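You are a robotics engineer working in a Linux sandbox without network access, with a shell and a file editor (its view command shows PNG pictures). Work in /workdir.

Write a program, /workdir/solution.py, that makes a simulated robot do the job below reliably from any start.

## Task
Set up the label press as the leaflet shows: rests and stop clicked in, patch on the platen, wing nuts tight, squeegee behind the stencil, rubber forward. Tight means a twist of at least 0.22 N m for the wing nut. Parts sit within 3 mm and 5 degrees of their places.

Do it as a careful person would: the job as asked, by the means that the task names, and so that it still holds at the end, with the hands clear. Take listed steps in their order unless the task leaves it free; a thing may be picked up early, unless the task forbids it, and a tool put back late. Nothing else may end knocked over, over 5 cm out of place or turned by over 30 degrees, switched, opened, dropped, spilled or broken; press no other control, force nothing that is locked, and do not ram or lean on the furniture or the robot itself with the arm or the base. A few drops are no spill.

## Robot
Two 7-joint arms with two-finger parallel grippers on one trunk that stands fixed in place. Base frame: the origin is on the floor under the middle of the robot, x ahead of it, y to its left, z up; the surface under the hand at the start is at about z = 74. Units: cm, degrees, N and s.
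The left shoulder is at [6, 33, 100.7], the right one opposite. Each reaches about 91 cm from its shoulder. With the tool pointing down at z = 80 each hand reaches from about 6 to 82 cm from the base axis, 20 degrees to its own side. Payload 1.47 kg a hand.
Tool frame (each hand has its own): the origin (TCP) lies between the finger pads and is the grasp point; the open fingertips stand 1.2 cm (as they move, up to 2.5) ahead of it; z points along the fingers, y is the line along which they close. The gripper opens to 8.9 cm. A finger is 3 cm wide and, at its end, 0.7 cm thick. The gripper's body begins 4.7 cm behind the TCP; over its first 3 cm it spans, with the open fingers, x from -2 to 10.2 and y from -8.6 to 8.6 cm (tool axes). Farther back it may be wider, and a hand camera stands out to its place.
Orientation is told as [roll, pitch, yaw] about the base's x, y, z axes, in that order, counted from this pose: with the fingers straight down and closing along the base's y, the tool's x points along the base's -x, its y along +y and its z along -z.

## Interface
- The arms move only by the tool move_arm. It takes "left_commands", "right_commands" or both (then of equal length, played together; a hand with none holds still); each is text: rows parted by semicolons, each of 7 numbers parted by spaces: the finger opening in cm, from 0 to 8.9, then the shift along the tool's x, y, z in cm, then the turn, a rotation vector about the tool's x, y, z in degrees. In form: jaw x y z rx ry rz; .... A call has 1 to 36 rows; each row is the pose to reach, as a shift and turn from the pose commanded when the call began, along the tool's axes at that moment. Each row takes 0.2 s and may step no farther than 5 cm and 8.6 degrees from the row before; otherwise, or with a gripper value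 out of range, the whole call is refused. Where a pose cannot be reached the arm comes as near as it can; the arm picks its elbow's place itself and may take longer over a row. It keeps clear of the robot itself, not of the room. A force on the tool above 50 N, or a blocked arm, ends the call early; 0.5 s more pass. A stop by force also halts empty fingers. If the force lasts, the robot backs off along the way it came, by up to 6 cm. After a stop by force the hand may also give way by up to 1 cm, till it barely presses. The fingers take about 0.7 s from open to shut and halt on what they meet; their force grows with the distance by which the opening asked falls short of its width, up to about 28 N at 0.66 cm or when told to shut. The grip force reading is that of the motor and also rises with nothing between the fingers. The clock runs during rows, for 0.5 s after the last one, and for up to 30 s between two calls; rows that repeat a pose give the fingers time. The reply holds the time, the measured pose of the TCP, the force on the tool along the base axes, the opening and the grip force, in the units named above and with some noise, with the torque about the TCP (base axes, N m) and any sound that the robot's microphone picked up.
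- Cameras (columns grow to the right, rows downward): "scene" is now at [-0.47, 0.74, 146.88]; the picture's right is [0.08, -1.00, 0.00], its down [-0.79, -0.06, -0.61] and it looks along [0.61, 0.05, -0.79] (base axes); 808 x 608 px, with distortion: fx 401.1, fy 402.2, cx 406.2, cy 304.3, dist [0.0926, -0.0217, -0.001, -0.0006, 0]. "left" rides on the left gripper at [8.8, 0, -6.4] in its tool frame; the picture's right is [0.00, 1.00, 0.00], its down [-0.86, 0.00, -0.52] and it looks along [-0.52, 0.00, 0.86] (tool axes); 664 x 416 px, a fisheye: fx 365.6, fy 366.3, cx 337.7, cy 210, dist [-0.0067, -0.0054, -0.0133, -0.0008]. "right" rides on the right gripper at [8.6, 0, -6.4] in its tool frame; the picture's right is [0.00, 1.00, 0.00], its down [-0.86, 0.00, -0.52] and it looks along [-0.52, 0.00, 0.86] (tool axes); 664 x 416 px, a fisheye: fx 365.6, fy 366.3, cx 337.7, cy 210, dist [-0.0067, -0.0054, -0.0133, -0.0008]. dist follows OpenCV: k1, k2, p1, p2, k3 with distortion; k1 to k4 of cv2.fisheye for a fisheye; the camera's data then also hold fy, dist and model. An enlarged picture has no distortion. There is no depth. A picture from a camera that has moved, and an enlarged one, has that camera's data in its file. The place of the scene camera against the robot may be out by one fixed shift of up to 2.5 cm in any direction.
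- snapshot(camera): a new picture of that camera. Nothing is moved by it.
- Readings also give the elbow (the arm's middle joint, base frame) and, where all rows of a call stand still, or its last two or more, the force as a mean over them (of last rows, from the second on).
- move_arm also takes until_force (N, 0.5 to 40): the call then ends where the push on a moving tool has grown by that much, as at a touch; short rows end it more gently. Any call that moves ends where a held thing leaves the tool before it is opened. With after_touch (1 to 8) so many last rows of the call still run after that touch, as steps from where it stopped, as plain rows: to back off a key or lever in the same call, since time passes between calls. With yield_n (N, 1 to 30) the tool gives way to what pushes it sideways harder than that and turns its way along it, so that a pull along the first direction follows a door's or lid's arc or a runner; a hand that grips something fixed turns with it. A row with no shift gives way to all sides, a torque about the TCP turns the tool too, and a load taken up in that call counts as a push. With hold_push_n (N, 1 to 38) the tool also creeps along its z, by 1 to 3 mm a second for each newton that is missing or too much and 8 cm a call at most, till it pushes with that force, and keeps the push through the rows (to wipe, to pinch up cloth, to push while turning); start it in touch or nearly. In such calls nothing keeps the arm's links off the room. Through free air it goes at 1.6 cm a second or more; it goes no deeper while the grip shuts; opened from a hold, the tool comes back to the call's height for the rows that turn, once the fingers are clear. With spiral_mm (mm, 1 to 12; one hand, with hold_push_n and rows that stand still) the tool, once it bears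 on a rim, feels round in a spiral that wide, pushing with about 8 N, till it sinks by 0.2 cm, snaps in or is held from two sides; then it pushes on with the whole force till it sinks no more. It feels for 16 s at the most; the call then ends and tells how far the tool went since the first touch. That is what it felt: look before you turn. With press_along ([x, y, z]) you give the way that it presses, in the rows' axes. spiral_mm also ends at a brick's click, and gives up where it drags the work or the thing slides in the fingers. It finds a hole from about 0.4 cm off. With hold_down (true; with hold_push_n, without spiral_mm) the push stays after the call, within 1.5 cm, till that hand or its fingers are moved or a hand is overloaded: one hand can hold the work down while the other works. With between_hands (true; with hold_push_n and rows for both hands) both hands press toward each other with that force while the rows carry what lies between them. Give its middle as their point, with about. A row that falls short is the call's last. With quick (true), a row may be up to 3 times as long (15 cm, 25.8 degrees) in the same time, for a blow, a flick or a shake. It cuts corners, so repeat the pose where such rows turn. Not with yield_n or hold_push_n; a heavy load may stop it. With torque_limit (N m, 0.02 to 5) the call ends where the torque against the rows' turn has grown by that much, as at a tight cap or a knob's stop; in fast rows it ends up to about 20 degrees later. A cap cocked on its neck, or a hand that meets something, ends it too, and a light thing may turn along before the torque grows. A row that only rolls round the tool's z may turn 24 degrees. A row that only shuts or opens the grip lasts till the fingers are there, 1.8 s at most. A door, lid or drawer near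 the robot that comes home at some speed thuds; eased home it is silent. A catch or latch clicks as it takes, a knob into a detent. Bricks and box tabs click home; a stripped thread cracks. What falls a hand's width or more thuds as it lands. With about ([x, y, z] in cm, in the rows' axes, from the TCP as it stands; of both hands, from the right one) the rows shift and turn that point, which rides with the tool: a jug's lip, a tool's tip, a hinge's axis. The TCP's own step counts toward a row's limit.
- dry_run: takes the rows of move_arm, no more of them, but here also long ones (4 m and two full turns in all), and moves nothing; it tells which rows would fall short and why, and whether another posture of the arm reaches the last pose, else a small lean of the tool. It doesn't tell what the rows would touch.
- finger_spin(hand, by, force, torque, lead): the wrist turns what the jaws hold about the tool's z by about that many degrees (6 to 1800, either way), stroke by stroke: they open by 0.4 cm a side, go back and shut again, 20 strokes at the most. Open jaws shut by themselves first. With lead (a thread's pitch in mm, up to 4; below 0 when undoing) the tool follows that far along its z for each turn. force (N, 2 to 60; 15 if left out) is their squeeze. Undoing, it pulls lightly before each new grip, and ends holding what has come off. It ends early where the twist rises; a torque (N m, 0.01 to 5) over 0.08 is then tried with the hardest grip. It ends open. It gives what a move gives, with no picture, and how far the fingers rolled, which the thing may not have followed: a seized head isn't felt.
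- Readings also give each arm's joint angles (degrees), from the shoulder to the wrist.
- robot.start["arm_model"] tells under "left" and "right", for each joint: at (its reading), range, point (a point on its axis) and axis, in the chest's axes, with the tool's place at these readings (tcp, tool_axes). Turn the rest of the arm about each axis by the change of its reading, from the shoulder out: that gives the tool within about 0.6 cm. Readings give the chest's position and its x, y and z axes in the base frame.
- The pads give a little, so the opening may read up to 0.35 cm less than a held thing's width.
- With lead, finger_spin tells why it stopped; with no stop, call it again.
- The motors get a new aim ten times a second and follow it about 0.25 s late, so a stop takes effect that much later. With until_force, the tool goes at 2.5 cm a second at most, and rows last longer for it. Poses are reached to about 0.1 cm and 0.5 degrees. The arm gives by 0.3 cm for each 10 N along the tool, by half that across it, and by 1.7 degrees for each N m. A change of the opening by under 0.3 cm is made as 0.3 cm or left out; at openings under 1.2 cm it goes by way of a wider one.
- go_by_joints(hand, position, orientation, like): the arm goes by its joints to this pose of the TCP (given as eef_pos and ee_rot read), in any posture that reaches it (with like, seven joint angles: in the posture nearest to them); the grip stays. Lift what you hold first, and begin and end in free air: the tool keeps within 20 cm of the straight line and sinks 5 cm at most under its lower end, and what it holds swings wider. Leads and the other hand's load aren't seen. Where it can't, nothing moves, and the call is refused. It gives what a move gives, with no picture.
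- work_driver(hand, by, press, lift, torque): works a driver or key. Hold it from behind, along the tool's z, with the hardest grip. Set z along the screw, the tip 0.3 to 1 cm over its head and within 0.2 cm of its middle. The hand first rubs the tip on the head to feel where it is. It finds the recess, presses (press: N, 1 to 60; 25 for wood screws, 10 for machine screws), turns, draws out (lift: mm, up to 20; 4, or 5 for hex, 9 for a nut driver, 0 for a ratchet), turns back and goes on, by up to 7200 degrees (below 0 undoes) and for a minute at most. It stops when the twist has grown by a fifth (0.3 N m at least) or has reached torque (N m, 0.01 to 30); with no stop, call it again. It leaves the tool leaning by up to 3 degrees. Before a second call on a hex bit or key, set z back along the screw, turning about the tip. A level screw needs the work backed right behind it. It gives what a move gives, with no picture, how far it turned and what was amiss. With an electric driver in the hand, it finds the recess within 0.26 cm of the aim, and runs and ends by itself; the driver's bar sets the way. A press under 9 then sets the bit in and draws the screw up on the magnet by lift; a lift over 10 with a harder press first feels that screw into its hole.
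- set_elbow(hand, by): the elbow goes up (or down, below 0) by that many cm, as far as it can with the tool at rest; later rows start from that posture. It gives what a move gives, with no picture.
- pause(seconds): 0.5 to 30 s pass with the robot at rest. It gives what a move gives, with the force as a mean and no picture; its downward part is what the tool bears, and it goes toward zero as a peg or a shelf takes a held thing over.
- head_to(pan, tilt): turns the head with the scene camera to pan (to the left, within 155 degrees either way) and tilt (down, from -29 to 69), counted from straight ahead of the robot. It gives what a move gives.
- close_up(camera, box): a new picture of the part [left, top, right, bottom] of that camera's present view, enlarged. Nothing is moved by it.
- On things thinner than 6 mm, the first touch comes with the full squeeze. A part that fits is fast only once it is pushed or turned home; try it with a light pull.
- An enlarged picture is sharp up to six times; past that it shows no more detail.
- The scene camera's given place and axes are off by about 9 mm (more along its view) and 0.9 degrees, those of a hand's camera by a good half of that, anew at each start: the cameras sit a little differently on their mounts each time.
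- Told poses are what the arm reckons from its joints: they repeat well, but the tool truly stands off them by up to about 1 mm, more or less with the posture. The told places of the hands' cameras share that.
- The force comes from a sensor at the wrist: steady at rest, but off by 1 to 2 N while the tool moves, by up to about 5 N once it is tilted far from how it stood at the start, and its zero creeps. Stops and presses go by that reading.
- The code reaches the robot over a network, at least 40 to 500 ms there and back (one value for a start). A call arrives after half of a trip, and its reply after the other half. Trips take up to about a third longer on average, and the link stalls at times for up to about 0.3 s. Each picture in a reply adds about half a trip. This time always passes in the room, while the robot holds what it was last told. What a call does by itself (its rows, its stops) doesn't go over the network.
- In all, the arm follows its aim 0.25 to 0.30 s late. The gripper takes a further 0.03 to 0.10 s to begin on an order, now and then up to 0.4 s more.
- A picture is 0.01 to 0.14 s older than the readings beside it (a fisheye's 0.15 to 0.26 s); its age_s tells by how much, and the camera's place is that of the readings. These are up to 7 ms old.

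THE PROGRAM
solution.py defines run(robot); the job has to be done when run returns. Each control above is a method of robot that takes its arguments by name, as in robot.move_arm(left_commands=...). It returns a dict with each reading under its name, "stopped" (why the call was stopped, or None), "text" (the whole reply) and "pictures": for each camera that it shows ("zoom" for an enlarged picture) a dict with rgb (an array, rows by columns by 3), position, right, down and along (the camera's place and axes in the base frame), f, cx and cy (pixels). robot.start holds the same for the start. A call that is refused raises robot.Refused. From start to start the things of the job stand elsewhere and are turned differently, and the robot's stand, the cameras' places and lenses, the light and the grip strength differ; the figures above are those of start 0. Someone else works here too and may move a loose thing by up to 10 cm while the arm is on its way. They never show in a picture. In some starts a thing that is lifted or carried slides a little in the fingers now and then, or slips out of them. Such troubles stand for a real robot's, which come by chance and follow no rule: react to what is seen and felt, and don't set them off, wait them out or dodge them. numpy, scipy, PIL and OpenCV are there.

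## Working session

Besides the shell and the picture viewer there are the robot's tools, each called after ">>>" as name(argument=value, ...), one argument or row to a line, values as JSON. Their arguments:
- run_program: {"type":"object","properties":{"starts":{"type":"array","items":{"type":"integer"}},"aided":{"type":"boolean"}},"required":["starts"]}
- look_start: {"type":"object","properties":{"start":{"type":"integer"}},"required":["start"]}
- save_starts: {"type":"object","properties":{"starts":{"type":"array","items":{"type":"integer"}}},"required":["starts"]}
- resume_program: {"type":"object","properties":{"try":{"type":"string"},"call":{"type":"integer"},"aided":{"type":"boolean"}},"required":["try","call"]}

Start 0 reads:
time_s: 0.0
left_eef_pos: [43.51, 15.81, 100.1]
left_ee_rot: [-0.1, 0.0, 0.0]
left_contact_force: [0.0, 0.0, 0.0]
left_wrist_torque: [0.0, 0.0, 0.0]
left_finger_gap: 8.88
left_grasp_force: 0.0
left_joint angles: [39.4, -12.5, -13.6, 124.2, -3.1, 67.9, -152.7]
left_elbow: [5.69, 34.8, 130.39]
right_eef_pos: [42.42, -18.49, 106.51]
right_ee_rot: [0.0, 0.0, -0.1]
right_contact_force: [0.0, 0.0, 0.0]
right_wrist_torque: [0.0, 0.0, 0.0]
right_finger_gap: 8.88
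right_grasp_force: 0.1
right_joint angles: [82.6, -28.2, -48.1, 117.3, -20.7, 83.0, -139.1]
right_elbow: [8.51, -44.21, 128.21]
chest position: [0.02, -0.01, 100.71]
chest axes: [[1.0, -0.0002, 0.0], [0.0002, 1.0, 0.0], [0.0, 0.0, 1.0]]
head pan, tilt: [4.4, 52.5]
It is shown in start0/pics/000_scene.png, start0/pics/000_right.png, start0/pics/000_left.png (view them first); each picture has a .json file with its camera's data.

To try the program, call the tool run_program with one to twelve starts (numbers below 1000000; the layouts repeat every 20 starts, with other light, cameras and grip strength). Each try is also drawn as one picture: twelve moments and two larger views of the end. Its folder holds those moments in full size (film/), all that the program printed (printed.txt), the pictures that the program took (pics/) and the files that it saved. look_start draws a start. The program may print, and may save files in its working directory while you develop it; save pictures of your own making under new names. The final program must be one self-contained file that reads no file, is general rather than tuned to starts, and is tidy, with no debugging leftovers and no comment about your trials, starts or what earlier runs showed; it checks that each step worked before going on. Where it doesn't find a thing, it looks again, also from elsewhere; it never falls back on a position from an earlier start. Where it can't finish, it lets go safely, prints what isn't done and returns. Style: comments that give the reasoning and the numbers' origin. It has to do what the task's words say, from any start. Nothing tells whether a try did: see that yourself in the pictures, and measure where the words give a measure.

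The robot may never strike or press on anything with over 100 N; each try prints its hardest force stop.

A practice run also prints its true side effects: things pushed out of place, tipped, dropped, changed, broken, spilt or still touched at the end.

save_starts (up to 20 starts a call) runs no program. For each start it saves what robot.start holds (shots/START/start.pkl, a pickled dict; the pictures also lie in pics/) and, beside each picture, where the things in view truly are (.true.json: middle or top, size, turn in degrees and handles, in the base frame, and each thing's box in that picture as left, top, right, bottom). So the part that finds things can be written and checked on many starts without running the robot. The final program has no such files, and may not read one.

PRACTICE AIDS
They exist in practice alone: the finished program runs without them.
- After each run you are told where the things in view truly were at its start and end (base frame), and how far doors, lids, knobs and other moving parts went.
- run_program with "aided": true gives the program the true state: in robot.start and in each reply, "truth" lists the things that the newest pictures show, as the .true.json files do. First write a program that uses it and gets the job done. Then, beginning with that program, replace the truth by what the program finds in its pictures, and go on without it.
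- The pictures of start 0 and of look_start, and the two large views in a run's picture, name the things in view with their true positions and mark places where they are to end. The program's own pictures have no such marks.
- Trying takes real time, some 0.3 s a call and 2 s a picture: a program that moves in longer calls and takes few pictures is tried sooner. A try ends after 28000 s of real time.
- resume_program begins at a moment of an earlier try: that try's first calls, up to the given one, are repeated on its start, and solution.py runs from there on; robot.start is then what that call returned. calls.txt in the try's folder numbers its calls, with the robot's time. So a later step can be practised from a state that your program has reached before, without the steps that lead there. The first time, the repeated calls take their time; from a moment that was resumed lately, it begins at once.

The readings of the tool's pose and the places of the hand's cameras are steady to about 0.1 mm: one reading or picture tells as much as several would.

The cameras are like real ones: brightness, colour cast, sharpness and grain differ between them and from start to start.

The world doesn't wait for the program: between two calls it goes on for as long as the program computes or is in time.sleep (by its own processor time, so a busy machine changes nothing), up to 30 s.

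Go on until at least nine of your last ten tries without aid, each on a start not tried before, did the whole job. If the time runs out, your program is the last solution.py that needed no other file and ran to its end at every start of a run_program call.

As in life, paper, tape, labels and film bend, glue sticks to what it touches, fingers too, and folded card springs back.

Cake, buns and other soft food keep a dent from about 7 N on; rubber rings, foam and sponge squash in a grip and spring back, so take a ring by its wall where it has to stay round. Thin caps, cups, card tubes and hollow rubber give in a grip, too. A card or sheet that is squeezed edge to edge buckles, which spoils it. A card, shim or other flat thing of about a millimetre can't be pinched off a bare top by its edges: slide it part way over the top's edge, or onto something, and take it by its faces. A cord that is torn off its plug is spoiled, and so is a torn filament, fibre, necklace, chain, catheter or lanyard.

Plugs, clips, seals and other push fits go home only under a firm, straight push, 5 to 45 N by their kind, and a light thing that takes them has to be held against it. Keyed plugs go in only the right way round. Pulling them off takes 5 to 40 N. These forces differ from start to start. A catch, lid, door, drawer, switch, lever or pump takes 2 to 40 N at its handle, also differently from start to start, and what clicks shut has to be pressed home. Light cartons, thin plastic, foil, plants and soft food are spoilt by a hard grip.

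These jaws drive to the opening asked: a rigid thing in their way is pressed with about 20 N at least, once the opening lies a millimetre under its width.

```bash
cd /workdir; ls -laR . | head -50; nproc; free -g; python3 -c "import cv2, scipy, numpy; print(cv2.__version__, scipy.__version__, numpy.__version__)"
```

```text
.:
total 16
drwxr-xr-x  4 agent agent 4096 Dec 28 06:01 .
drwxr-xr-x 22 root  root  4096 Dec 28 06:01 ..
drwxr-xr-x  2 agent agent 4096 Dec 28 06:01 pics
drwxr-xr-x  3 agent agent 4096 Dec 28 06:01 start0

./pics:
total 8
drwxr-xr-x 2 agent agent 4096 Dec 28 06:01 .
drwxr-xr-x 4 agent agent 4096 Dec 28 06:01 ..

./start0:
total 12
drwxr-xr-x 3 agent agent 4096 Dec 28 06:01 .
drwxr-xr-x 4 agent agent 4096 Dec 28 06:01 ..
drwxr-xr-x 2 agent agent 4096 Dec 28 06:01 pics

./start0/pics:
total 1448
drwxr-xr-x 2 agent agent   4096 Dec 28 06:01 .
drwxr-xr-x 3 agent agent   4096 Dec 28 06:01 ..
-rw-r--r-- 1 agent agent    270 Jan  1  1970 000_left.json
-rw-r--r-- 1 agent agent 431221 Jan  1  1970 000_left.png
-rw-r--r-- 1 agent agent    273 Jan  1  1970 000_right.json
-rw-r--r-- 1 agent agent 391358 Jan  1  1970 000_right.png
-rw-r--r-- 1 agent agent    272 Jan  1  1970 000_scene.json
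-rw-r--r-- 1 agent agent 630915 Jan  1  1970 000_scene.png
2
               total        used        free      shared  buff/cache   available
Mem:               3           0           3           0           0           3
Swap:              0           0           0
4.12.0 1.16.1 2.3.5
```

View /workdir/start0/pics/000_scene.png

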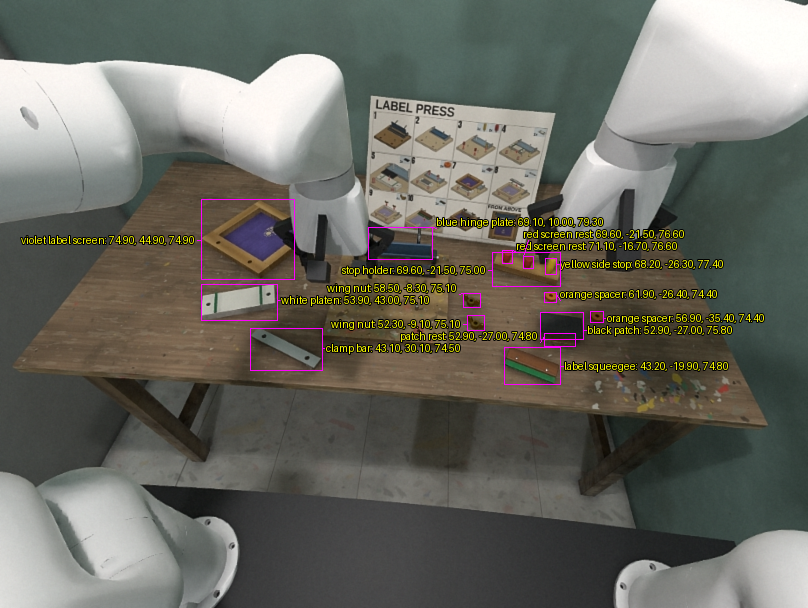

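View /workdir/start0/pics/000_right.png

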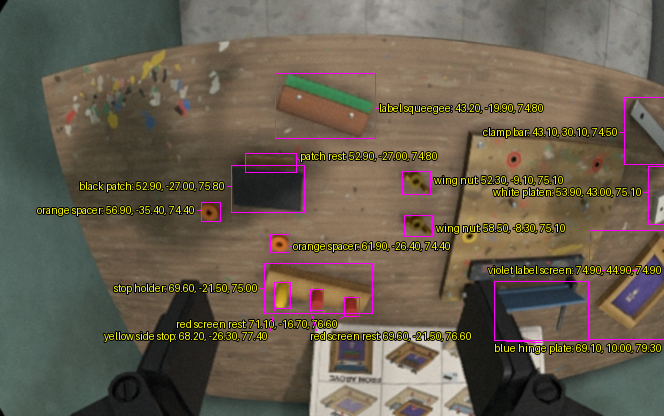

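View /workdir/start0/pics/000_left.png

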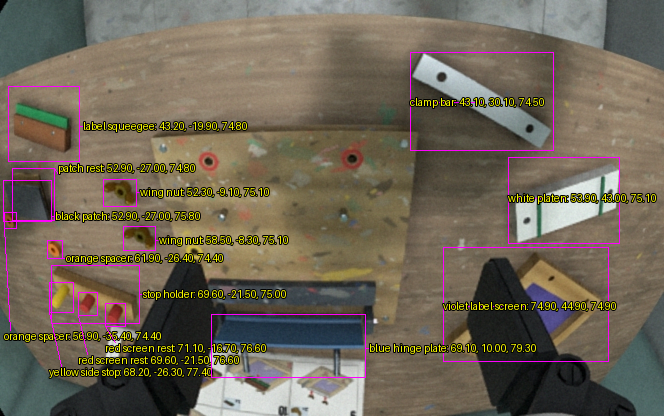

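>>> save_starts(
  starts=[0,1,2,3,4,5,6,7,8,9,10,11,12,13,14,15,16,17,18,19],
)

```text
shots/0: start.pkl, pics/000_scene.true.json, pics/000_right.true.json, pics/000_left.true.json
shots/1: start.pkl, pics/000_scene.true.json, pics/000_right.true.json, pics/000_left.true.json
shots/2: start.pkl, pics/000_scene.true.json, pics/000_right.true.json, pics/000_left.true.json
shots/3: start.pkl, pics/000_scene.true.json, pics/000_right.true.json, pics/000_left.true.json
shots/4: start.pkl, pics/000_scene.true.json, pics/000_right.true.json, pics/000_left.true.json
shots/5: start.pkl, pics/000_scene.true.json, pics/000_right.true.json, pics/000_left.true.json
shots/6: start.pkl, pics/000_scene.true.json, pics/000_right.true.json, pics/000_left.true.json
shots/7: start.pkl, pics/000_scene.true.json, pics/000_right.true.json, pics/000_left.true.json
shots/8: start.pkl, pics/000_scene.true.json, pics/000_right.true.json, pics/000_left.true.json
shots/9: start.pkl, pics/000_scene.true.json, pics/000_right.true.json, pics/000_left.true.json
shots/10: start.pkl, pics/000_scene.true.json, pics/000_right.true.json, pics/000_left.true.json
shots/11: start.pkl, pics/000_scene.true.json, pics/000_right.true.json, pics/000_left.true.json
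shots/12: start.pkl, pics/000_scene.true.json, pics/000_right.true.json, pics/000_left.true.json
shots/13: start.pkl, pics/000_scene.true.json, pics/000_right.true.json, pics/000_left.true.json
shots/14: start.pkl, pics/000_scene.true.json, pics/000_right.true.json, pics/000_left.true.json
shots/15: start.pkl, pics/000_scene.true.json, pics/000_right.true.json, pics/000_left.true.json
shots/16: start.pkl, pics/000_scene.true.json, pics/000_right.true.json, pics/000_left.true.json
shots/17: start.pkl, pics/000_scene.true.json, pics/000_right.true.json, pics/000_left.true.json
shots/18: start.pkl, pics/000_scene.true.json, pics/000_right.true.json, pics/000_left.true.json
shots/19: start.pkl, pics/000_scene.true.json, pics/000_right.true.json, pics/000_left.true.json
```

```bash
cd /workdir; cat start0/pics/*.json; ls shots shots/0 shots/0/pics; cat shots/0/pics/*scene*.true.json
```

```text
{"position": [34.69, 15.79, 106.46], "right": [0.0, 1.0, -0.0008], "down": [0.8555, 0.0004, 0.5179], "along": [0.5179, -0.0008, -0.8555], "f": 365.6, "cx": 337.7, "cy": 210.0, "fy": 366.3, "dist": [-0.0067, -0.0054, -0.0133, -0.0008], "model": "fisheye", "age_s": 0.219}{"position": [33.89, -18.45, 112.82], "right": [0.0021, 1.0, 0.0003], "down": [0.8561, -0.002, 0.5169], "along": [0.5169, -0.0008, -0.8561], "f": 365.6, "cx": 337.7, "cy": 210.0, "fy": 366.3, "dist": [-0.0067, -0.0054, -0.0133, -0.0008], "model": "fisheye", "age_s": 0.223}{"position": [-0.47, 0.74, 146.88], "right": [0.076, -0.9971, 0.0], "down": [-0.791, -0.0603, -0.6089], "along": [0.6071, 0.0463, -0.7932], "f": 401.1, "cx": 406.2, "cy": 304.3, "fy": 402.2, "dist": [0.0926, -0.0217, -0.001, -0.0006, 0], "model": "radial", "age_s": 0.047}shots:
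0
1
10
11
12
13
14
15
16
17
18
19
2
3
4
5
6
7
8
9

shots/0:
pics
start.pkl

shots/0/pics:
000_left.json
000_left.png
000_left.true.json
000_right.json
000_right.png
000_right.true.json
000_scene.json
000_scene.png
000_scene.true.json
{"time_s": 0.0, "things": [{"name": "white platen", "centre": [53.9, 43.0, 75.1], "size": [15.0, 5.6, 2.2], "yaw": -72.0, "tilt": 0, "foot_top_z": [74.0, 76.1], "box": [201, 284, 277, 320]}, {"name": "black patch", "centre": [52.9, -27.0, 75.8], "size": [8.5, 5.2, 0.5], "yaw": -96.0, "tilt": 0, "foot_top_z": [75.6, 76.1], "box": [540, 312, 583, 339]}, {"name": "orange spacer", "centre": [56.9, -35.4, 74.4], "size": [2.4, 2.4, 0.8], "yaw": -55.0, "tilt": 0, "foot_top_z": [74.0, 74.8], "box": [590, 311, 603, 322]}, {"name": "orange spacer", "centre": [61.9, -26.4, 74.4], "size": [2.4, 2.4, 0.8], "yaw": 126.0, "tilt": 0, "foot_top_z": [74.0, 74.8], "box": [544, 292, 556, 302]}, {"name": "violet label screen", "centre": [74.9, 44.9, 74.9], "size": [20.0, 18.8, 1.8], "yaw": 59.0, "tilt": 0, "foot_top_z": [74.0, 75.8], "box": [201, 199, 294, 279]}, {"name": "clamp bar", "centre": [43.1, 30.1, 74.5], "size": [16.0, 2.4, 1.0], "yaw": 66.0, "tilt": 0, "foot_top_z": [74.0, 75.0], "box": [250, 328, 322, 370]}, {"name": "label squeegee", "centre": [43.2, -19.9, 74.8], "size": [10.0, 4.2, 1.6], "yaw": 70.0, "tilt": 0, "foot_top_z": [74.0, 75.6], "box": [504, 347, 560, 384]}, {"name": "red screen rest", "centre": [71.1, -16.7, 76.6], "size": [1.8, 1.8, 3.7], "yaw": -107.0, "tilt": 0, "foot_top_z": [74.8, 78.5], "box": [502, 250, 512, 263]}, {"name": "red screen rest", "centre": [69.6, -21.5, 76.6], "size": [1.8, 1.8, 3.7], "yaw": -107.0, "tilt": 0, "foot_top_z": [74.8, 78.5], "box": [523, 256, 533, 268]}, {"name": "yellow side stop", "centre": [68.2, -26.3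, 77.4], "size": [1.6, 1.6, 5.2], "yaw": -107.0, "tilt": 0, "foot_top_z": [74.8, 80.0], "box": [545, 258, 556, 274]}, {"name": "wing nut", "centre": [58.5, -8.3, 75.1], "size": [4.2, 1.8, 2.3], "yaw": -117.0, "tilt": 0, "foot_top_z": [74.0, 76.3], "box": [463, 293, 480, 307]}, {"name": "wing nut", "centre": [52.3, -9.1, 75.1], "size": [4.2, 1.8, 2.3], "yaw": -124.0, "tilt": 0, "foot_top_z": [74.0, 76.3], "box": [467, 315, 484, 330]}, {"name": "blue hinge plate", "centre": [69.1, 10.0, 79.3], "handles": [[67.9, 10.0, 82.0]], "moves": "turns", "axis": [0.0, 1.0, 0.0], "pivot": [69.6, 10.0, 77.3], "now": 70.0, "shut_open": [0.0, 70.0], "box": [368, 227, 432, 259]}, {"name": "patch rest", "centre": [52.9, -27.0, 74.8], "size": [6.0, 7.0, 1.6], "yaw": -96.0, "tilt": 0, "foot_top_z": [74.0, 75.6], "box": [544, 333, 575, 346]}, {"name": "stop holder", "centre": [69.6, -21.5, 75.0], "size": [15.0, 4.0, 2.0], "yaw": -107.0, "tilt": 0, "foot_top_z": [74.0, 76.0], "box": [492, 252, 560, 286]}]}
```

```bash
cd /workdir; ls; python3 - <<'E'
import pickle
s=pickle.load(open('shots/0/start.pkl','rb'))
for k,v in s.items():
    if k=='pictures':
        for c,p in v.items(): print(c,{a:(b if a!='rgb' else b.shape) for a,b in p.items()})
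    else: print(k,':',v)
E
python3 - <<'E'
import json
for i in range(20):
    t=json.load(open(f'/workdir/shots/{i}/pics/000_scene.true.json'))
    print(i)
    for th in t['things']:
        print('   ',th['name'],th['centre'],th.get('size'),th.get('yaw'),th.get('pivot',''),th.get('axis',''),th.get('now',''))
E
```

```text
pics
shots
start0
stopped : None
text : time_s: 0.0
left_eef_pos: [43.51, 15.81, 100.1]
left_ee_rot: [-0.1, 0.0, 0.0]
left_contact_force: [0.0, 0.0, 0.0]
left_wrist_torque: [0.0, 0.0, 0.0]
left_finger_gap: 8.88
left_grasp_force: 0.0
left_joint angles: [39.4, -12.5, -13.6, 124.2, -3.1, 67.9, -152.7]
left_elbow: [5.69, 34.8, 130.39]
right_eef_pos: [42.42, -18.49, 106.51]
right_ee_rot: [0.0, 0.0, -0.1]
right_contact_force: [0.0, 0.0, 0.0]
right_wrist_torque: [0.0, 0.0, 0.0]
right_finger_gap: 8.88
right_grasp_force: 0.1
right_joint angles: [82.6, -28.2, -48.1, 117.3, -20.7, 83.0, -139.1]
right_elbow: [8.51, -44.21, 128.21]
chest position: [0.02, -0.01, 100.71]
chest axes: [[1.0, -0.0002, 0.0], [0.0002, 1.0, 0.0], [0.0, 0.0, 1.0]]
head pan, tilt: [4.4, 52.5]
time_s : 0.0
left_eef_pos : [43.51, 15.81, 100.1]
left_ee_rot : [-0.1, 0.0, 0.0]
left_contact_force : [0.0, 0.0, 0.0]
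left_wrist_torque : [0.0, 0.0, 0.0]
left_finger_gap : 8.88
left_grasp_force : 0.0
left_joint angles : [39.4, -12.5, -13.6, 124.2, -3.1, 67.9, -152.7]
left_elbow : [5.69, 34.8, 130.39]
right_eef_pos : [42.42, -18.49, 106.51]
right_ee_rot : [0.0, 0.0, -0.1]
right_contact_force : [0.0, 0.0, 0.0]
right_wrist_torque : [0.0, 0.0, 0.0]
right_finger_gap : 8.88
right_grasp_force : 0.1
right_joint angles : [82.6, -28.2, -48.1, 117.3, -20.7, 83.0, -139.1]
right_elbow : [8.51, -44.21, 128.21]
chest position : [0.02, -0.01, 100.71]
chest axes : [[1.0, -0.0002, 0.0], [0.0002, 1.0, 0.0], [0.0, 0.0, 1.0]]
head pan, tilt : [4.4, 52.5]
scene {'position': array([ -0.47,   0.74, 146.88]), 'right': array([ 0.076 , -0.9971,  0.    ]), 'down': array([-0.791 , -0.0603, -0.6089]), 'along': array([ 0.6071,  0.0463, -0.7932]), 'f': 401.1, 'cx': 406.2, 'cy': 304.3, 'fy': 402.2, 'dist': array([ 0.0926, -0.0217, -0.001 , -0.0006,  0.    ]), 'model': 'radial', 'age_s': 0.047, 'rgb': (608, 808, 3)}
right {'position': array([ 33.89, -18.45, 112.82]), 'right': array([2.1e-03, 1.0e+00, 3.0e-04]), 'down': array([ 0.8561, -0.002 ,  0.5169]), 'along': array([ 5.169e-01, -8.000e-04, -8.561e-01]), 'f': 365.6, 'cx': 337.7, 'cy': 210.0, 'fy': 366.3, 'dist': array([-0.0067, -0.0054, -0.0133, -0.0008]), 'model': 'fisheye', 'age_s': 0.223, 'rgb': (416, 664, 3)}
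left {'position': array([ 34.69,  15.79, 106.46]), 'right': array([ 0.e+00,  1.e+00, -8.e-04]), 'down': array([8.555e-01, 4.000e-04, 5.179e-01]), 'along': array([ 5.179e-01, -8.000e-04, -8.555e-01]), 'f': 365.6, 'cx': 337.7, 'cy': 210.0, 'fy': 366.3, 'dist': array([-0.0067, -0.0054, -0.0133, -0.0008]), 'model': 'fisheye', 'age_s': 0.219, 'rgb': (416, 664, 3)}
arm_model : {'left': {'at': [39.39, -12.5, -13.62, 124.2, -3.11, 67.91, -152.72], 'range': [[-175.0, 175.0], [-116.0, 118.0], [-175.0, 175.0], [-3.0, 181.0], [-175.0, 175.0], [-95.0, 178.0], [-175.0, 175.0]], 'point': [[6.0, 33.0, 0.0], [6.0, 33.0, 0.0], [1.1, 37.02, 28.61], [5.73, 34.82, 29.71], [36.73, 19.32, 24.05], [36.73, 19.32, 24.05], [43.5, 15.83, 14.36]], 'axis': [[0.0, 0.0, -1.0], [0.6346, 0.7729, 0.0], [0.1672, -0.1373, -0.9763], [0.4391, 0.897, -0.051], [-0.8241, 0.4247, 0.3748], [0.4578, 0.889, -0.0006], [-0.0009, 0.0011, 1.0]], 'slides': [False, False, False, False, False, False, False], 'tcp': [43.51, 15.82, -0.62], 'tool_axes': [[-1.0, -0.0006, -0.0009], [-0.0006, 1.0, -0.0011], [0.0009, -0.0011, -1.0]]}, 'right': {'at': [82.58, -28.23, -48.05, 117.27, -20.75, 82.96, -139.11], 'range': [[-175.0, 175.0], [-116.0, 118.0], [-175.0, 175.0], [-3.0, 181.0], [-175.0, 175.0], [-95.0, 178.0], [-175.0, 175.0]], 'point': [[6.0, -33.0, 0.0], [6.0, -33.0, 0.0], [4.21, -46.74, 25.82], [8.48, -44.18, 27.48], [36.68, -23.46, 30.47], [36.68, -23.46, 30.47], [42.43, -18.49, 20.77]], 'axis': [[0.0, 0.0, 1.0], [-0.9916, 0.1291, 0.0], [-0.0611, -0.469, 0.8811], [-0.5783, 0.7361, 0.3517], [0.7511, 0.6487, -0.1226], [-0.6536, 0.7568, 0.0002], [-0.0002, 0.0, -1.0]], 'slides': [False, False, False, False, False, False, False], 'tcp': [42.42, -18.49, 5.79], 'tool_axes': [[-1.0, 0.0014, 0.0002], [0.0014, 1.0, 0.0], [-0.0002, 0.0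, -1.0]]}}
0
    white platen [53.9, 43.0, 75.1] [15.0, 5.6, 2.2] -72.0   
    black patch [52.9, -27.0, 75.8] [8.5, 5.2, 0.5] -96.0   
    orange spacer [56.9, -35.4, 74.4] [2.4, 2.4, 0.8] -55.0   
    orange spacer [61.9, -26.4, 74.4] [2.4, 2.4, 0.8] 126.0   
    violet label screen [74.9, 44.9, 74.9] [20.0, 18.8, 1.8] 59.0   
    clamp bar [43.1, 30.1, 74.5] [16.0, 2.4, 1.0] 66.0   
    label squeegee [43.2, -19.9, 74.8] [10.0, 4.2, 1.6] 70.0   
    red screen rest [71.1, -16.7, 76.6] [1.8, 1.8, 3.7] -107.0   
    red screen rest [69.6, -21.5, 76.6] [1.8, 1.8, 3.7] -107.0   
    yellow side stop [68.2, -26.3, 77.4] [1.6, 1.6, 5.2] -107.0   
    wing nut [58.5, -8.3, 75.1] [4.2, 1.8, 2.3] -117.0   
    wing nut [52.3, -9.1, 75.1] [4.2, 1.8, 2.3] -124.0   
    blue hinge plate [69.1, 10.0, 79.3] None None [69.6, 10.0, 77.3] [0.0, 1.0, 0.0] 70.0
    patch rest [52.9, -27.0, 74.8] [6.0, 7.0, 1.6] -96.0   
    stop holder [69.6, -21.5, 75.0] [15.0, 4.0, 2.0] -107.0   
1
    white platen [41.5, 46.8, 75.1] [15.0, 5.6, 2.2] -92.0   
    black patch [49.7, -26.3, 75.8] [8.5, 5.2, 0.5] -99.0   
    orange spacer [37.5, -0.5, 74.4] [2.4, 2.4, 0.8] 72.0   
    orange spacer [37.1, 5.8, 74.4] [2.4, 2.4, 0.8] -52.0   
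    violet label screen [64.8, 45.2, 74.9] [20.0, 18.8, 1.8] 86.0   
    clamp bar [34.9, 22.8, 74.5] [16.0, 2.4, 1.0] 104.0   
    label squeegee [45.9, -7.6, 74.8] [10.0, 4.2, 1.6] 60.0   
    red screen rest [62.9, -8.1, 76.6] [1.8, 1.8, 3.7] -94.0   
    red screen rest [62.5, -13.1, 76.6] [1.8, 1.8, 3.7] -94.0   
    yellow side stop [62.2, -18.1, 77.4] [1.6, 1.6, 5.2] -94.0   
    wing nut [55.9, -6.9, 74.9] [4.2, 1.8, 2.3] 178.0   
    wing nut [51.7, -17.5, 75.1] [4.2, 1.8, 2.3] -91.0   
    patch rest [49.7, -26.3, 74.8] [6.0, 7.0, 1.6] -99.0   
    stop holder [62.5, -13.1, 75.0] [15.0, 4.0, 2.0] -94.0   
    blue hinge plate [64.1, 15.0, 79.3] None None [64.6, 15.0, 77.3] [0.0, 1.0, 0.0] 70.0
2
    white platen [32.8, 36.1, 75.1] [15.0, 5.6, 2.2] -97.0   
    black patch [47.2, -31.2, 75.8] [8.5, 5.2, 0.5] -69.0   
    orange spacer [25.3, 20.9, 74.4] [2.4, 2.4, 0.8] -82.0   
    orange spacer [28.6, -22.2, 74.4] [2.4, 2.4, 0.8] 22.0   
    violet label screen [49.9, 42.0, 74.9] [20.0, 18.8, 1.8] 177.0   
    clamp bar [23.7, 46.4, 74.5] [16.0, 2.4, 1.0] -92.0   
    label squeegee [33.2, -11.3, 74.8] [10.0, 4.2, 1.6] -81.0   
    red screen rest [60.2, -9.8, 76.6] [1.8, 1.8, 3.7] -97.0   
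    red screen rest [59.6, -14.8, 76.6] [1.8, 1.8, 3.7] -97.0   
    yellow side stop [59.0, -19.8, 77.4] [1.6, 1.6, 5.2] -97.0   
    wing nut [45.3, -7.3, 75.1] [4.2, 1.8, 2.3] -90.0   
    wing nut [51.0, -10.3, 74.9] [4.2, 1.8, 2.3] -49.0   
    blue hinge plate [54.1, 10.0, 79.3] None None [54.6, 10.0, 77.3] [0.0, 1.0, 0.0] 70.0
    patch rest [47.2, -31.2, 74.8] [6.0, 7.0, 1.6] -69.0   
    stop holder [59.6, -14.8, 75.0] [15.0, 4.0, 2.0] -97.0   
    press leaflet [76.3, 16.7, 87.3] [42.0, 19.3, 26.5] -87.0   
3
    white platen [42.1, 33.9, 75.1] [15.0, 5.6, 2.2] -97.0   
    black patch [40.6, -35.2, 75.8] [8.5, 5.2, 0.5] -80.0   
    orange spacer [68.2, -7.4, 74.4] [2.4, 2.4, 0.8] -88.0   
    orange spacer [30.9, -7.5, 74.4] [2.4, 2.4, 0.8] 157.0   
    violet label screen [59.4, 41.0, 74.9] [20.0, 18.8, 1.8] 4.0   
    clamp bar [33.1, 33.1, 74.5] [16.0, 2.4, 1.0] 75.0   
    label squeegee [35.2, -22.7, 74.8] [10.0, 4.2, 1.6] -119.0   
    red screen rest [55.0, -15.9, 76.6] [1.8, 1.8, 3.7] -57.0   
    red screen rest [57.7, -20.1, 76.6] [1.8, 1.8, 3.7] -57.0   
    yellow side stop [60.5, -24.3, 77.4] [1.6, 1.6, 5.2] -57.0   
    wing nut [46.9, -13.4, 74.9] [4.2, 1.8, 2.3] -155.0   
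    wing nut [44.4, -22.3, 75.1] [4.2, 1.8, 2.3] -81.0   
    blue hinge plate [59.1, 5.0, 79.3] None None [59.6, 5.0, 77.3] [0.0, 1.0, 0.0] 70.0
    stop holder [57.7, -20.1, 75.0] [15.0, 4.0, 2.0] -57.0   
    patch rest [40.6, -35.2, 74.8] [6.0, 7.0, 1.6] -80.0   
    press leaflet [82.2, 2.9, 87.3] [42.0, 19.3, 26.5] -89.0   
4
    white platen [42.0, 34.6, 75.1] [15.0, 5.6, 2.2] -89.0   
    black patch [42.4, -37.8, 75.8] [8.5, 5.2, 0.5] -71.0   
    orange spacer [30.6, -9.3, 74.4] [2.4, 2.4, 0.8] 124.0   
    orange spacer [64.1, -5.2, 74.4] [2.4, 2.4, 0.8] 4.0   
    violet label screen [57.0, 38.8, 74.9] [20.0, 18.8, 1.8] 94.0   
    clamp bar [31.7, 22.0, 74.5] [16.0, 2.4, 1.0] 66.0   
    label squeegee [39.6, -21.6, 74.8] [10.0, 4.2, 1.6] 98.0   
    red screen rest [55.2, -27.2, 76.6] [1.8, 1.8, 3.7] -91.0   
    red screen rest [55.1, -32.2, 76.6] [1.8, 1.8, 3.7] -91.0   
    yellow side stop [55.0, -37.2, 77.4] [1.6, 1.6, 5.2] -91.0   
    wing nut [58.5, -20.1, 75.1] [4.2, 1.8, 2.3] -67.0   
    wing nut [49.6, -31.0, 75.1] [4.2, 1.8, 2.3] -92.0   
    blue hinge plate [59.1, 0.0, 79.3] None None [59.6, 0.0, 77.3] [0.0, 1.0, 0.0] 70.0
    patch rest [42.4, -37.8, 74.8] [6.0, 7.0, 1.6] -71.0   
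    stop holder [55.1, -32.2, 75.0] [15.0, 4.0, 2.0] -91.0   
    press leaflet [80.4, -7.9, 87.3] [42.0, 19.3, 26.5] -80.0   
5
    white platen [39.3, 34.3, 75.1] [15.0, 5.6, 2.2] -76.0   
    black patch [34.8, -35.2, 75.8] [8.5, 5.2, 0.5] -108.0   
    orange spacer [56.4, -9.3, 74.4] [2.4, 2.4, 0.8] 157.0   
    orange spacer [25.4, 6.8, 74.4] [2.4, 2.4, 0.8] -101.0   
    violet label screen [57.6, 30.1, 74.9] [20.0, 18.8, 1.8] -79.0   
    clamp bar [29.9, 31.3, 74.5] [16.0, 2.4, 1.0] 88.0   
    label squeegee [35.4, -19.3, 74.8] [10.0, 4.2, 1.6] 91.0   
    red screen rest [53.2, -21.0, 76.6] [1.8, 1.8, 3.7] -84.0   
    red screen rest [53.7, -25.9, 76.6] [1.8, 1.8, 3.7] -84.0   
    yellow side stop [54.2, -30.9, 77.4] [1.6, 1.6, 5.2] -84.0   
    wing nut [48.7, -14.6, 74.9] [4.2, 1.8, 2.3] -161.0   
    wing nut [45.4, -22.8, 75.1] [4.2, 1.8, 2.3] -54.0   
    blue hinge plate [54.1, 5.0, 79.3] None None [54.6, 5.0, 77.3] [0.0, 1.0, 0.0] 70.0
    stop holder [53.7, -25.9, 75.0] [15.0, 4.0, 2.0] -84.0   
    patch rest [34.8, -35.2, 74.8] [6.0, 7.0, 1.6] -108.0   
    press leaflet [72.2, -8.0, 87.3] [42.0, 19.3, 26.5] -82.0   
6
    white platen [42.6, 31.3, 75.1] [15.0, 5.6, 2.2] -58.0   
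    black patch [53.0, -35.7, 75.8] [8.5, 5.2, 0.5] -95.0   
    orange spacer [31.0, -3.2, 74.4] [2.4, 2.4, 0.8] 116.0   
    orange spacer [31.1, 4.0, 74.4] [2.4, 2.4, 0.8] -39.0   
    violet label screen [65.8, 37.4, 74.9] [20.0, 18.8, 1.8] -49.0   
    clamp bar [30.0, 16.4, 74.5] [16.0, 2.4, 1.0] 77.0   
    label squeegee [36.6, -27.8, 74.8] [10.0, 4.2, 1.6] 75.0   
    red screen rest [59.0, -13.9, 76.6] [1.8, 1.8, 3.7] -86.0   
    red screen rest [59.3, -18.9, 76.6] [1.8, 1.8, 3.7] -86.0   
    yellow side stop [59.7, -23.9, 77.4] [1.6, 1.6, 5.2] -86.0   
    wing nut [50.2, -17.0, 75.1] [4.2, 1.8, 2.3] -96.0   
    wing nut [51.4, -25.6, 74.9] [4.2, 1.8, 2.3] -150.0   
    stop holder [59.3, -18.9, 75.0] [15.0, 4.0, 2.0] -86.0   
    patch rest [53.0, -35.7, 74.8] [6.0, 7.0, 1.6] -95.0   
    blue hinge plate [59.1, 5.0, 79.3] None None [59.6, 5.0, 77.3] [0.0, 1.0, 0.0] 70.0
    press leaflet [73.6, -0.5, 87.3] [42.0, 19.3, 26.5] -91.0   
7
    white platen [35.2, 29.8, 75.1] [15.0, 5.6, 2.2] -113.0   
    black patch [39.0, -33.0, 75.8] [8.5, 5.2, 0.5] -73.0   
    orange spacer [58.2, -19.4, 74.4] [2.4, 2.4, 0.8] -96.0   
    orange spacer [25.7, -15.3, 74.4] [2.4, 2.4, 0.8] 49.0   
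    violet label screen [56.2, 32.6, 74.9] [20.0, 18.8, 1.8] -72.0   
    clamp bar [24.1, 33.6, 74.5] [16.0, 2.4, 1.0] -96.0   
    label squeegee [27.3, -25.6, 74.8] [10.0, 4.2, 1.6] -133.0   
    red screen rest [52.7, -20.1, 76.6] [1.8, 1.8, 3.7] -93.0   
    red screen rest [52.5, -25.1, 76.6] [1.8, 1.8, 3.7] -93.0   
    yellow side stop [52.2, -30.1, 77.4] [1.6, 1.6, 5.2] -93.0   
    wing nut [53.4, -13.6, 75.1] [4.2, 1.8, 2.3] -120.0   
    wing nut [37.3, -15.6, 74.9] [4.2, 1.8, 2.3] 98.0   
    blue hinge plate [54.1, 5.0, 79.3] None None [54.6, 5.0, 77.3] [0.0, 1.0, 0.0] 70.0
    patch rest [39.0, -33.0, 74.8] [6.0, 7.0, 1.6] -73.0   
    stop holder [52.5, -25.1, 75.0] [15.0, 4.0, 2.0] -93.0   
    press leaflet [71.6, -2.7, 87.3] [42.0, 19.3, 26.5] -89.0   
8
    white platen [40.2, 29.3, 75.1] [15.0, 5.6, 2.2] -89.0   
    black patch [43.4, -41.2, 75.8] [8.5, 5.2, 0.5] -66.0   
    orange spacer [58.6, -36.1, 74.4] [2.4, 2.4, 0.8] -5.0   
    orange spacer [66.7, -13.6, 74.4] [2.4, 2.4, 0.8] -45.0   
    violet label screen [55.2, 26.6, 74.9] [20.0, 18.8, 1.8] -178.0   
    clamp bar [33.7, 26.8, 74.5] [16.0, 2.4, 1.0] -90.0   
    label squeegee [41.7, -26.6, 74.8] [10.0, 4.2, 1.6] 55.0   
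    red screen rest [54.7, -18.8, 76.6] [1.8, 1.8, 3.7] -55.0   
    red screen rest [57.5, -22.9, 76.6] [1.8, 1.8, 3.7] -55.0   
    yellow side stop [60.4, -27.0, 77.4] [1.6, 1.6, 5.2] -55.0   
    wing nut [46.5, -16.8, 75.1] [4.2, 1.8, 2.3] -90.0   
    wing nut [48.8, -26.1, 75.1] [4.2, 1.8, 2.3] -90.0   
    blue hinge plate [59.1, 0.0, 79.3] None None [59.6, 0.0, 77.3] [0.0, 1.0, 0.0] 70.0
    stop holder [57.5, -22.9, 75.0] [15.0, 4.0, 2.0] -55.0   
    patch rest [43.4, -41.2, 74.8] [6.0, 7.0, 1.6] -66.0   
    press leaflet [79.9, 7.3, 87.3] [42.0, 19.3, 26.5] -89.0   
9
    white platen [38.9, 30.2, 75.1] [15.0, 5.6, 2.2] -91.0   
    black patch [42.2, -28.1, 75.8] [8.5, 5.2, 0.5] -90.0   
    orange spacer [74.6, -22.0, 74.4] [2.4, 2.4, 0.8] 90.0   
    orange spacer [43.9, -42.5, 74.4] [2.4, 2.4, 0.8] 74.0   
    violet label screen [57.2, 34.1, 74.9] [20.0, 18.8, 1.8] 101.0   
    clamp bar [31.1, 32.1, 74.5] [16.0, 2.4, 1.0] -90.0   
    label squeegee [36.2, -16.4, 74.8] [10.0, 4.2, 1.6] 108.0   
    red screen rest [67.4, -8.2, 76.6] [1.8, 1.8, 3.7] -124.0   
    red screen rest [64.6, -12.3, 76.6] [1.8, 1.8, 3.7] -124.0   
    yellow side stop [61.8, -16.5, 77.4] [1.6, 1.6, 5.2] -124.0   
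    wing nut [53.5, -17.0, 74.9] [4.2, 1.8, 2.3] -135.0   
    wing nut [53.4, -26.5, 75.1] [4.2, 1.8, 2.3] -63.0   
    patch rest [42.2, -28.1, 74.8] [6.0, 7.0, 1.6] -90.0   
    blue hinge plate [59.1, 5.0, 79.3] None None [59.6, 5.0, 77.3] [0.0, 1.0, 0.0] 70.0
    stop holder [64.6, -12.3, 75.0] [15.0, 4.0, 2.0] -124.0   
10
    white platen [35.2, 39.4, 75.1] [15.0, 5.6, 2.2] -102.0   
    black patch [36.2, -25.9, 75.8] [8.5, 5.2, 0.5] -88.0   
    orange spacer [24.3, 1.9, 74.4] [2.4, 2.4, 0.8] 81.0   
    orange spacer [59.1, -2.7, 74.4] [2.4, 2.4, 0.8] -160.0   
    violet label screen [55.3, 47.3, 74.9] [20.0, 18.8, 1.8] -153.0   
    clamp bar [26.8, 31.4, 74.5] [16.0, 2.4, 1.0] 89.0   
    label squeegee [29.2, -13.4, 74.8] [10.0, 4.2, 1.6] 34.0   
    red screen rest [49.6, -9.2, 76.6] [1.8, 1.8, 3.7] -53.0   
    red screen rest [52.6, -13.2, 76.6] [1.8, 1.8, 3.7] -53.0   
    yellow side stop [55.6, -17.2, 77.4] [1.6, 1.6, 5.2] -53.0   
    wing nut [40.0, -5.9, 74.9] [4.2, 1.8, 2.3] -64.0   
    wing nut [49.4, -2.2, 74.9] [4.2, 1.8, 2.3] 98.0   
    stop holder [52.6, -13.2, 75.0] [15.0, 4.0, 2.0] -53.0   
    patch rest [36.2, -25.9, 74.8] [6.0, 7.0, 1.6] -88.0   
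    blue hinge plate [54.1, 15.0, 79.3] None None [54.6, 15.0, 77.3] [0.0, 1.0, 0.0] 70.0
    press leaflet [72.8, 7.8, 87.3] [42.0, 19.3, 26.5] -87.0   
11
    white platen [40.6, 26.8, 75.1] [15.0, 5.6, 2.2] 98.0   
    black patch [36.8, -39.2, 75.8] [8.5, 5.2, 0.5] -115.0   
    orange spacer [66.7, -19.0, 74.4] [2.4, 2.4, 0.8] -156.0   
    orange spacer [65.7, -12.7, 74.4] [2.4, 2.4, 0.8] 88.0   
    violet label screen [56.5, 32.6, 74.9] [20.0, 18.8, 1.8] -88.0   
    clamp bar [31.9, 25.1, 74.5] [16.0, 2.4, 1.0] -88.0   
    label squeegee [38.7, -25.7, 74.8] [10.0, 4.2, 1.6] 105.0   
    red screen rest [58.7, -20.4, 76.6] [1.8, 1.8, 3.7] -89.0   
    red screen rest [58.7, -25.4, 76.6] [1.8, 1.8, 3.7] -89.0   
    yellow side stop [58.8, -30.4, 77.4] [1.6, 1.6, 5.2] -89.0   
    wing nut [53.6, -23.8, 75.1] [4.2, 1.8, 2.3] -76.0   
    wing nut [47.4, -22.8, 74.9] [4.2, 1.8, 2.3] 76.0   
    patch rest [36.8, -39.2, 74.8] [6.0, 7.0, 1.6] -115.0   
    stop holder [58.7, -25.4, 75.0] [15.0, 4.0, 2.0] -89.0   
    blue hinge plate [59.1, 0.0, 79.3] None None [59.6, 0.0, 77.3] [0.0, 1.0, 0.0] 70.0
12
    white platen [37.6, 18.0, 75.1] [15.0, 5.6, 2.2] 94.0   
    black patch [36.2, -41.6, 75.8] [8.5, 5.2, 0.5] -87.0   
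    orange spacer [51.8, -50.9, 74.4] [2.4, 2.4, 0.8] -85.0   
    orange spacer [50.8, -22.8, 74.4] [2.4, 2.4, 0.8] 179.0   
    violet label screen [55.6, 21.5, 74.9] [20.0, 18.8, 1.8] -120.0   
    clamp bar [28.4, 23.9, 74.5] [16.0, 2.4, 1.0] -78.0   
    label squeegee [26.5, -30.4, 74.8] [10.0, 4.2, 1.6] 115.0   
    red screen rest [54.6, -30.9, 76.6] [1.8, 1.8, 3.7] -111.0   
    red screen rest [52.8, -35.6, 76.6] [1.8, 1.8, 3.7] -111.0   
    yellow side stop [51.0, -40.2, 77.4] [1.6, 1.6, 5.2] -111.0   
    wing nut [42.1, -24.9, 74.9] [4.2, 1.8, 2.3] 130.0   
    wing nut [44.4, -35.1, 75.1] [4.2, 1.8, 2.3] -70.0   
    blue hinge plate [54.1, -5.0, 79.3] None None [54.6, -5.0, 77.3] [0.0, 1.0, 0.0] 70.0
    press leaflet [73.6, -15.9, 87.3] [42.0, 19.3, 26.5] -82.0   
    patch rest [36.2, -41.6, 74.8] [6.0, 7.0, 1.6] -87.0   
    stop holder [52.8, -35.6, 75.0] [15.0, 4.0, 2.0] -111.0   
13
    white platen [33.0, 37.5, 75.1] [15.0, 5.6, 2.2] -87.0   
    black patch [42.8, -32.0, 75.8] [8.5, 5.2, 0.5] -92.0   
    orange spacer [34.2, -29.3, 74.4] [2.4, 2.4, 0.8] 10.0   
    orange spacer [57.7, -11.7, 74.4] [2.4, 2.4, 0.8] -127.0   
    violet label screen [49.9, 44.3, 74.9] [20.0, 18.8, 1.8] 88.0   
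    clamp bar [25.9, 28.6, 74.5] [16.0, 2.4, 1.0] -92.0   
    label squeegee [31.2, -15.2, 74.8] [10.0, 4.2, 1.6] -176.0   
    red screen rest [55.5, -21.1, 76.6] [1.8, 1.8, 3.7] -101.0   
    red screen rest [54.5, -26.0, 76.6] [1.8, 1.8, 3.7] -101.0   
    yellow side stop [53.5, -30.9, 77.4] [1.6, 1.6, 5.2] -101.0   
    wing nut [43.0, -15.0, 74.9] [4.2, 1.8, 2.3] 35.0   
    wing nut [30.6, -23.6, 74.9] [4.2, 1.8, 2.3] -128.0   
    blue hinge plate [54.1, 5.0, 79.3] None None [54.6, 5.0, 77.3] [0.0, 1.0, 0.0] 70.0
    patch rest [42.8, -32.0, 74.8] [6.0, 7.0, 1.6] -92.0   
    stop holder [54.5, -26.0, 75.0] [15.0, 4.0, 2.0] -101.0   
    press leaflet [74.4, 4.0, 87.3] [42.0, 19.3, 26.5] -96.0   
14
    white platen [34.9, 28.6, 75.1] [15.0, 5.6, 2.2] -100.0   
    black patch [30.5, -37.9, 75.8] [8.5, 5.2, 0.5] -89.0   
    orange spacer [41.9, -25.1, 74.4] [2.4, 2.4, 0.8] -109.0   
    orange spacer [56.4, -39.0, 74.4] [2.4, 2.4, 0.8] -49.0   
    violet label screen [65.8, 36.5, 74.9] [20.0, 18.8, 1.8] 151.0   
    clamp bar [27.2, 21.5, 74.5] [16.0, 2.4, 1.0] -88.0   
    label squeegee [25.0, -22.2, 74.8] [10.0, 4.2, 1.6] 82.0   
    red screen rest [51.6, -20.1, 76.6] [1.8, 1.8, 3.7] -81.0   
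    red screen rest [52.4, -25.0, 76.6] [1.8, 1.8, 3.7] -81.0   
    yellow side stop [53.2, -29.9, 77.4] [1.6, 1.6, 5.2] -81.0   
    wing nut [39.1, -17.9, 75.1] [4.2, 1.8, 2.3] -90.0   
    wing nut [44.4, -19.0, 75.1] [4.2, 1.8, 2.3] -80.0   
    blue hinge plate [54.1, 0.0, 79.3] None None [54.6, 0.0, 77.3] [0.0, 1.0, 0.0] 70.0
    patch rest [30.5, -37.9, 74.8] [6.0, 7.0, 1.6] -89.0   
    stop holder [52.4, -25.0, 75.0] [15.0, 4.0, 2.0] -81.0   
    press leaflet [72.9, -4.3, 87.3] [42.0, 19.3, 26.5] -106.0   
15
    white platen [41.4, 36.3, 75.1] [15.0, 5.6, 2.2] -106.0   
    black patch [35.4, -33.4, 75.8] [8.5, 5.2, 0.5] -110.0   
    orange spacer [67.2, -26.8, 74.4] [2.4, 2.4, 0.8] -108.0   
    orange spacer [26.4, -4.6, 74.4] [2.4, 2.4, 0.8] -45.0   
    violet label screen [60.0, 41.3, 74.9] [20.0, 18.8, 1.8] -178.0   
    clamp bar [24.6, 13.0, 74.5] [16.0, 2.4, 1.0] -98.0   
    label squeegee [28.4, -19.1, 74.8] [10.0, 4.2, 1.6] 74.0   
    red screen rest [53.8, -14.1, 76.6] [1.8, 1.8, 3.7] -89.0   
    red screen rest [53.9, -19.1, 76.6] [1.8, 1.8, 3.7] -89.0   
    yellow side stop [54.0, -24.1, 77.4] [1.6, 1.6, 5.2] -89.0   
    wing nut [37.7, -16.6, 75.1] [4.2, 1.8, 2.3] -64.0   
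    wing nut [46.3, -24.5, 75.1] [4.2, 1.8, 2.3] -105.0   
    blue hinge plate [54.1, 5.0, 79.3] None None [54.6, 5.0, 77.3] [0.0, 1.0, 0.0] 70.0
    stop holder [53.9, -19.1, 75.0] [15.0, 4.0, 2.0] -89.0   
    patch rest [35.4, -33.4, 74.8] [6.0, 7.0, 1.6] -110.0   
    press leaflet [72.9, 1.3, 87.3] [42.0, 19.3, 26.5] -82.0   
16
    white platen [35.4, 37.9, 75.1] [15.0, 5.6, 2.2] -93.0   
    black patch [44.1, -29.7, 75.8] [8.5, 5.2, 0.5] -116.0   
    orange spacer [30.1, -29.9, 74.4] [2.4, 2.4, 0.8] -174.0   
    orange spacer [66.3, -16.6, 74.4] [2.4, 2.4, 0.8] -94.0   
    violet label screen [57.3, 50.0, 74.9] [20.0, 18.8, 1.8] -16.0   
    clamp bar [37.0, 26.7, 74.5] [16.0, 2.4, 1.0] -6.0   
    label squeegee [31.1, -9.0, 74.8] [10.0, 4.2, 1.6] 85.0   
    red screen rest [56.7, -10.1, 76.6] [1.8, 1.8, 3.7] -89.0   
    red screen rest [56.8, -15.1, 76.6] [1.8, 1.8, 3.7] -89.0   
    yellow side stop [57.0, -20.1, 77.4] [1.6, 1.6, 5.2] -89.0   
    wing nut [45.0, -10.1, 75.1] [4.2, 1.8, 2.3] -66.0   
    wing nut [47.7, -18.6, 74.9] [4.2, 1.8, 2.3] -160.0   
    blue hinge plate [59.1, 10.0, 79.3] None None [59.6, 10.0, 77.3] [0.0, 1.0, 0.0] 70.0
    patch rest [44.1, -29.7, 74.8] [6.0, 7.0, 1.6] -116.0   
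    stop holder [56.8, -15.1, 75.0] [15.0, 4.0, 2.0] -89.0   
    press leaflet [74.0, 8.4, 87.3] [42.0, 19.3, 26.5] -87.0   
17
    white platen [44.6, 27.4, 75.1] [15.0, 5.6, 2.2] -68.0   
    black patch [48.2, -36.9, 75.8] [8.5, 5.2, 0.5] -75.0   
    orange spacer [51.9, -27.2, 74.4] [2.4, 2.4, 0.8] -143.0   
    orange spacer [35.5, -10.1, 74.4] [2.4, 2.4, 0.8] 20.0   
    violet label screen [70.3, 29.8, 74.9] [20.0, 18.8, 1.8] -70.0   
    clamp bar [36.2, 7.8, 74.5] [16.0, 2.4, 1.0] -84.0   
    label squeegee [37.3, -23.5, 74.8] [10.0, 4.2, 1.6] 107.0   
    red screen rest [60.3, -19.8, 74.9] [1.8, 1.8, 3.7] 10.0   
    red screen rest [62.7, -31.7, 76.6] [1.8, 1.8, 3.7] -105.0   
    yellow side stop [61.4, -36.5, 77.4] [1.6, 1.6, 5.2] -105.0   
    wing nut [48.9, -19.7, 75.1] [4.2, 1.8, 2.3] -95.0   
    wing nut [54.1, -21.4, 74.9] [4.2, 1.8, 2.3] -80.0   
    patch rest [48.2, -36.9, 74.8] [6.0, 7.0, 1.6] -75.0   
    blue hinge plate [64.1, 0.0, 79.3] None None [64.6, 0.0, 77.3] [0.0, 1.0, 0.0] 70.0
    stop holder [62.7, -31.7, 75.0] [15.0, 4.0, 2.0] -105.0   
18
    white platen [33.1, 35.7, 75.1] [15.0, 5.6, 2.2] -100.0   
    black patch [45.1, -35.3, 75.8] [8.5, 5.2, 0.5] -71.0   
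    orange spacer [62.4, -15.0, 74.4] [2.4, 2.4, 0.8] 163.0   
    orange spacer [65.9, -32.5, 74.4] [2.4, 2.4, 0.8] 121.0   
    violet label screen [53.6, 39.6, 74.9] [20.0, 18.8, 1.8] 117.0   
    clamp bar [26.5, 15.8, 74.5] [16.0, 2.4, 1.0] 74.0   
    label squeegee [33.1, -28.2, 74.8] [10.0, 4.2, 1.6] 149.0   
    red screen rest [51.6, -14.5, 76.6] [1.8, 1.8, 3.7] -71.0   
    red screen rest [53.2, -19.3, 76.6] [1.8, 1.8, 3.7] -71.0   
    yellow side stop [54.8, -24.0, 77.4] [1.6, 1.6, 5.2] -71.0   
    wing nut [38.9, -16.3, 75.1] [4.2, 1.8, 2.3] -108.0   
    wing nut [46.0, -26.0, 75.1] [4.2, 1.8, 2.3] -103.0   
    blue hinge plate [54.1, 5.0, 79.3] None None [54.6, 5.0, 77.3] [0.0, 1.0, 0.0] 70.0
    patch rest [45.1, -35.3, 74.8] [6.0, 7.0, 1.6] -71.0   
    stop holder [53.2, -19.3, 75.0] [15.0, 4.0, 2.0] -71.0   
19
    white platen [34.3, 31.8, 75.1] [15.0, 5.6, 2.2] -87.0   
    black patch [34.7, -39.1, 75.8] [8.5, 5.2, 0.5] -96.0   
    orange spacer [24.5, -20.6, 74.4] [2.4, 2.4, 0.8] 103.0   
    orange spacer [53.8, -38.3, 74.4] [2.4, 2.4, 0.8] 160.0   
    violet label screen [50.1, 38.0, 74.9] [20.0, 18.8, 1.8] -176.0   
    clamp bar [26.1, 11.5, 74.5] [16.0, 2.4, 1.0] -103.0   
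    label squeegee [33.2, -24.3, 74.8] [10.0, 4.2, 1.6] 113.0   
    red screen rest [53.7, -22.6, 76.6] [1.8, 1.8, 3.7] -110.0   
    red screen rest [52.0, -27.3, 76.6] [1.8, 1.8, 3.7] -110.0   
    yellow side stop [50.4, -32.0, 77.4] [1.6, 1.6, 5.2] -110.0   
    wing nut [39.8, -21.5, 75.1] [4.2, 1.8, 2.3] -91.0   
    wing nut [44.0, -26.7, 75.1] [4.2, 1.8, 2.3] -109.0   
    blue hinge plate [54.1, 0.0, 79.3] None None [54.6, 0.0, 77.3] [0.0, 1.0, 0.0] 70.0
    stop holder [52.0, -27.3, 75.0] [15.0, 4.0, 2.0] -110.0   
    press leaflet [71.3, -10.0, 87.3] [42.0, 19.3, 26.5] -92.0   
    patch rest [34.7, -39.1, 74.8] [6.0, 7.0, 1.6] -96.0   
```

```bash
cd /workdir; python3 - <<'E'
from PIL import Image
for k in range(2):
    W=Image.new('RGB',(3*620,4*330))
    for j in range(10):
        i=k*10+j
        im=Image.open(f'shots/{i}/pics/000_scene.png').crop((90,80,710,410))
        W.paste(im,((j%3)*620,(j//3)*330))
    W.save(f'/tmp/m{k}.png')
E
```

```text
(no output)
```

```bash
cd /workdir; cat > solution.py <<'E'
import numpy as np
from PIL import Image
def run(robot):
    r=robot.go_by_joints(hand='left',position=[35,45,105],orientation=[0,0,0])
    print(r['text'])
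    r=robot.go_by_joints(hand='right',position=[35,-45,105],orientation=[0,0,0])
    r=robot.head_to(pan=8,tilt=40)
    print(r['text'], r['pictures'].keys())
    r=robot.snapshot(camera='scene')
    p=r['pictures']['scene']
    Image.fromarray(p['rgb']).save('e_scene.png')
    def proj(P):
        d=np.array(P)-p['position']
        return p['cx']+p['f']*d@p['right']/(d@p['along']),p['cy']+p['f']*d@p['down']/(d@p['along'])
    u,v=proj([76.3,16.7,87.3])
    print(u,v)
    r=robot.close_up(camera='scene',box=[int(u-110),int(v-80),int(u+110),int(v+80)])
    print(r['text'],{k:(a if k!='rgb' else a.shape) for k,a in r['pictures']['zoom'].items()})
    for i in range(3):
        for j in range(3):
            r=robot.close_up(camera='scene',box=[int(u-110+70*j),int(v-80+50*i),int(u-110+70*j+80),int(v-80+50*i+60)])
E
```

```text
(no output)
```

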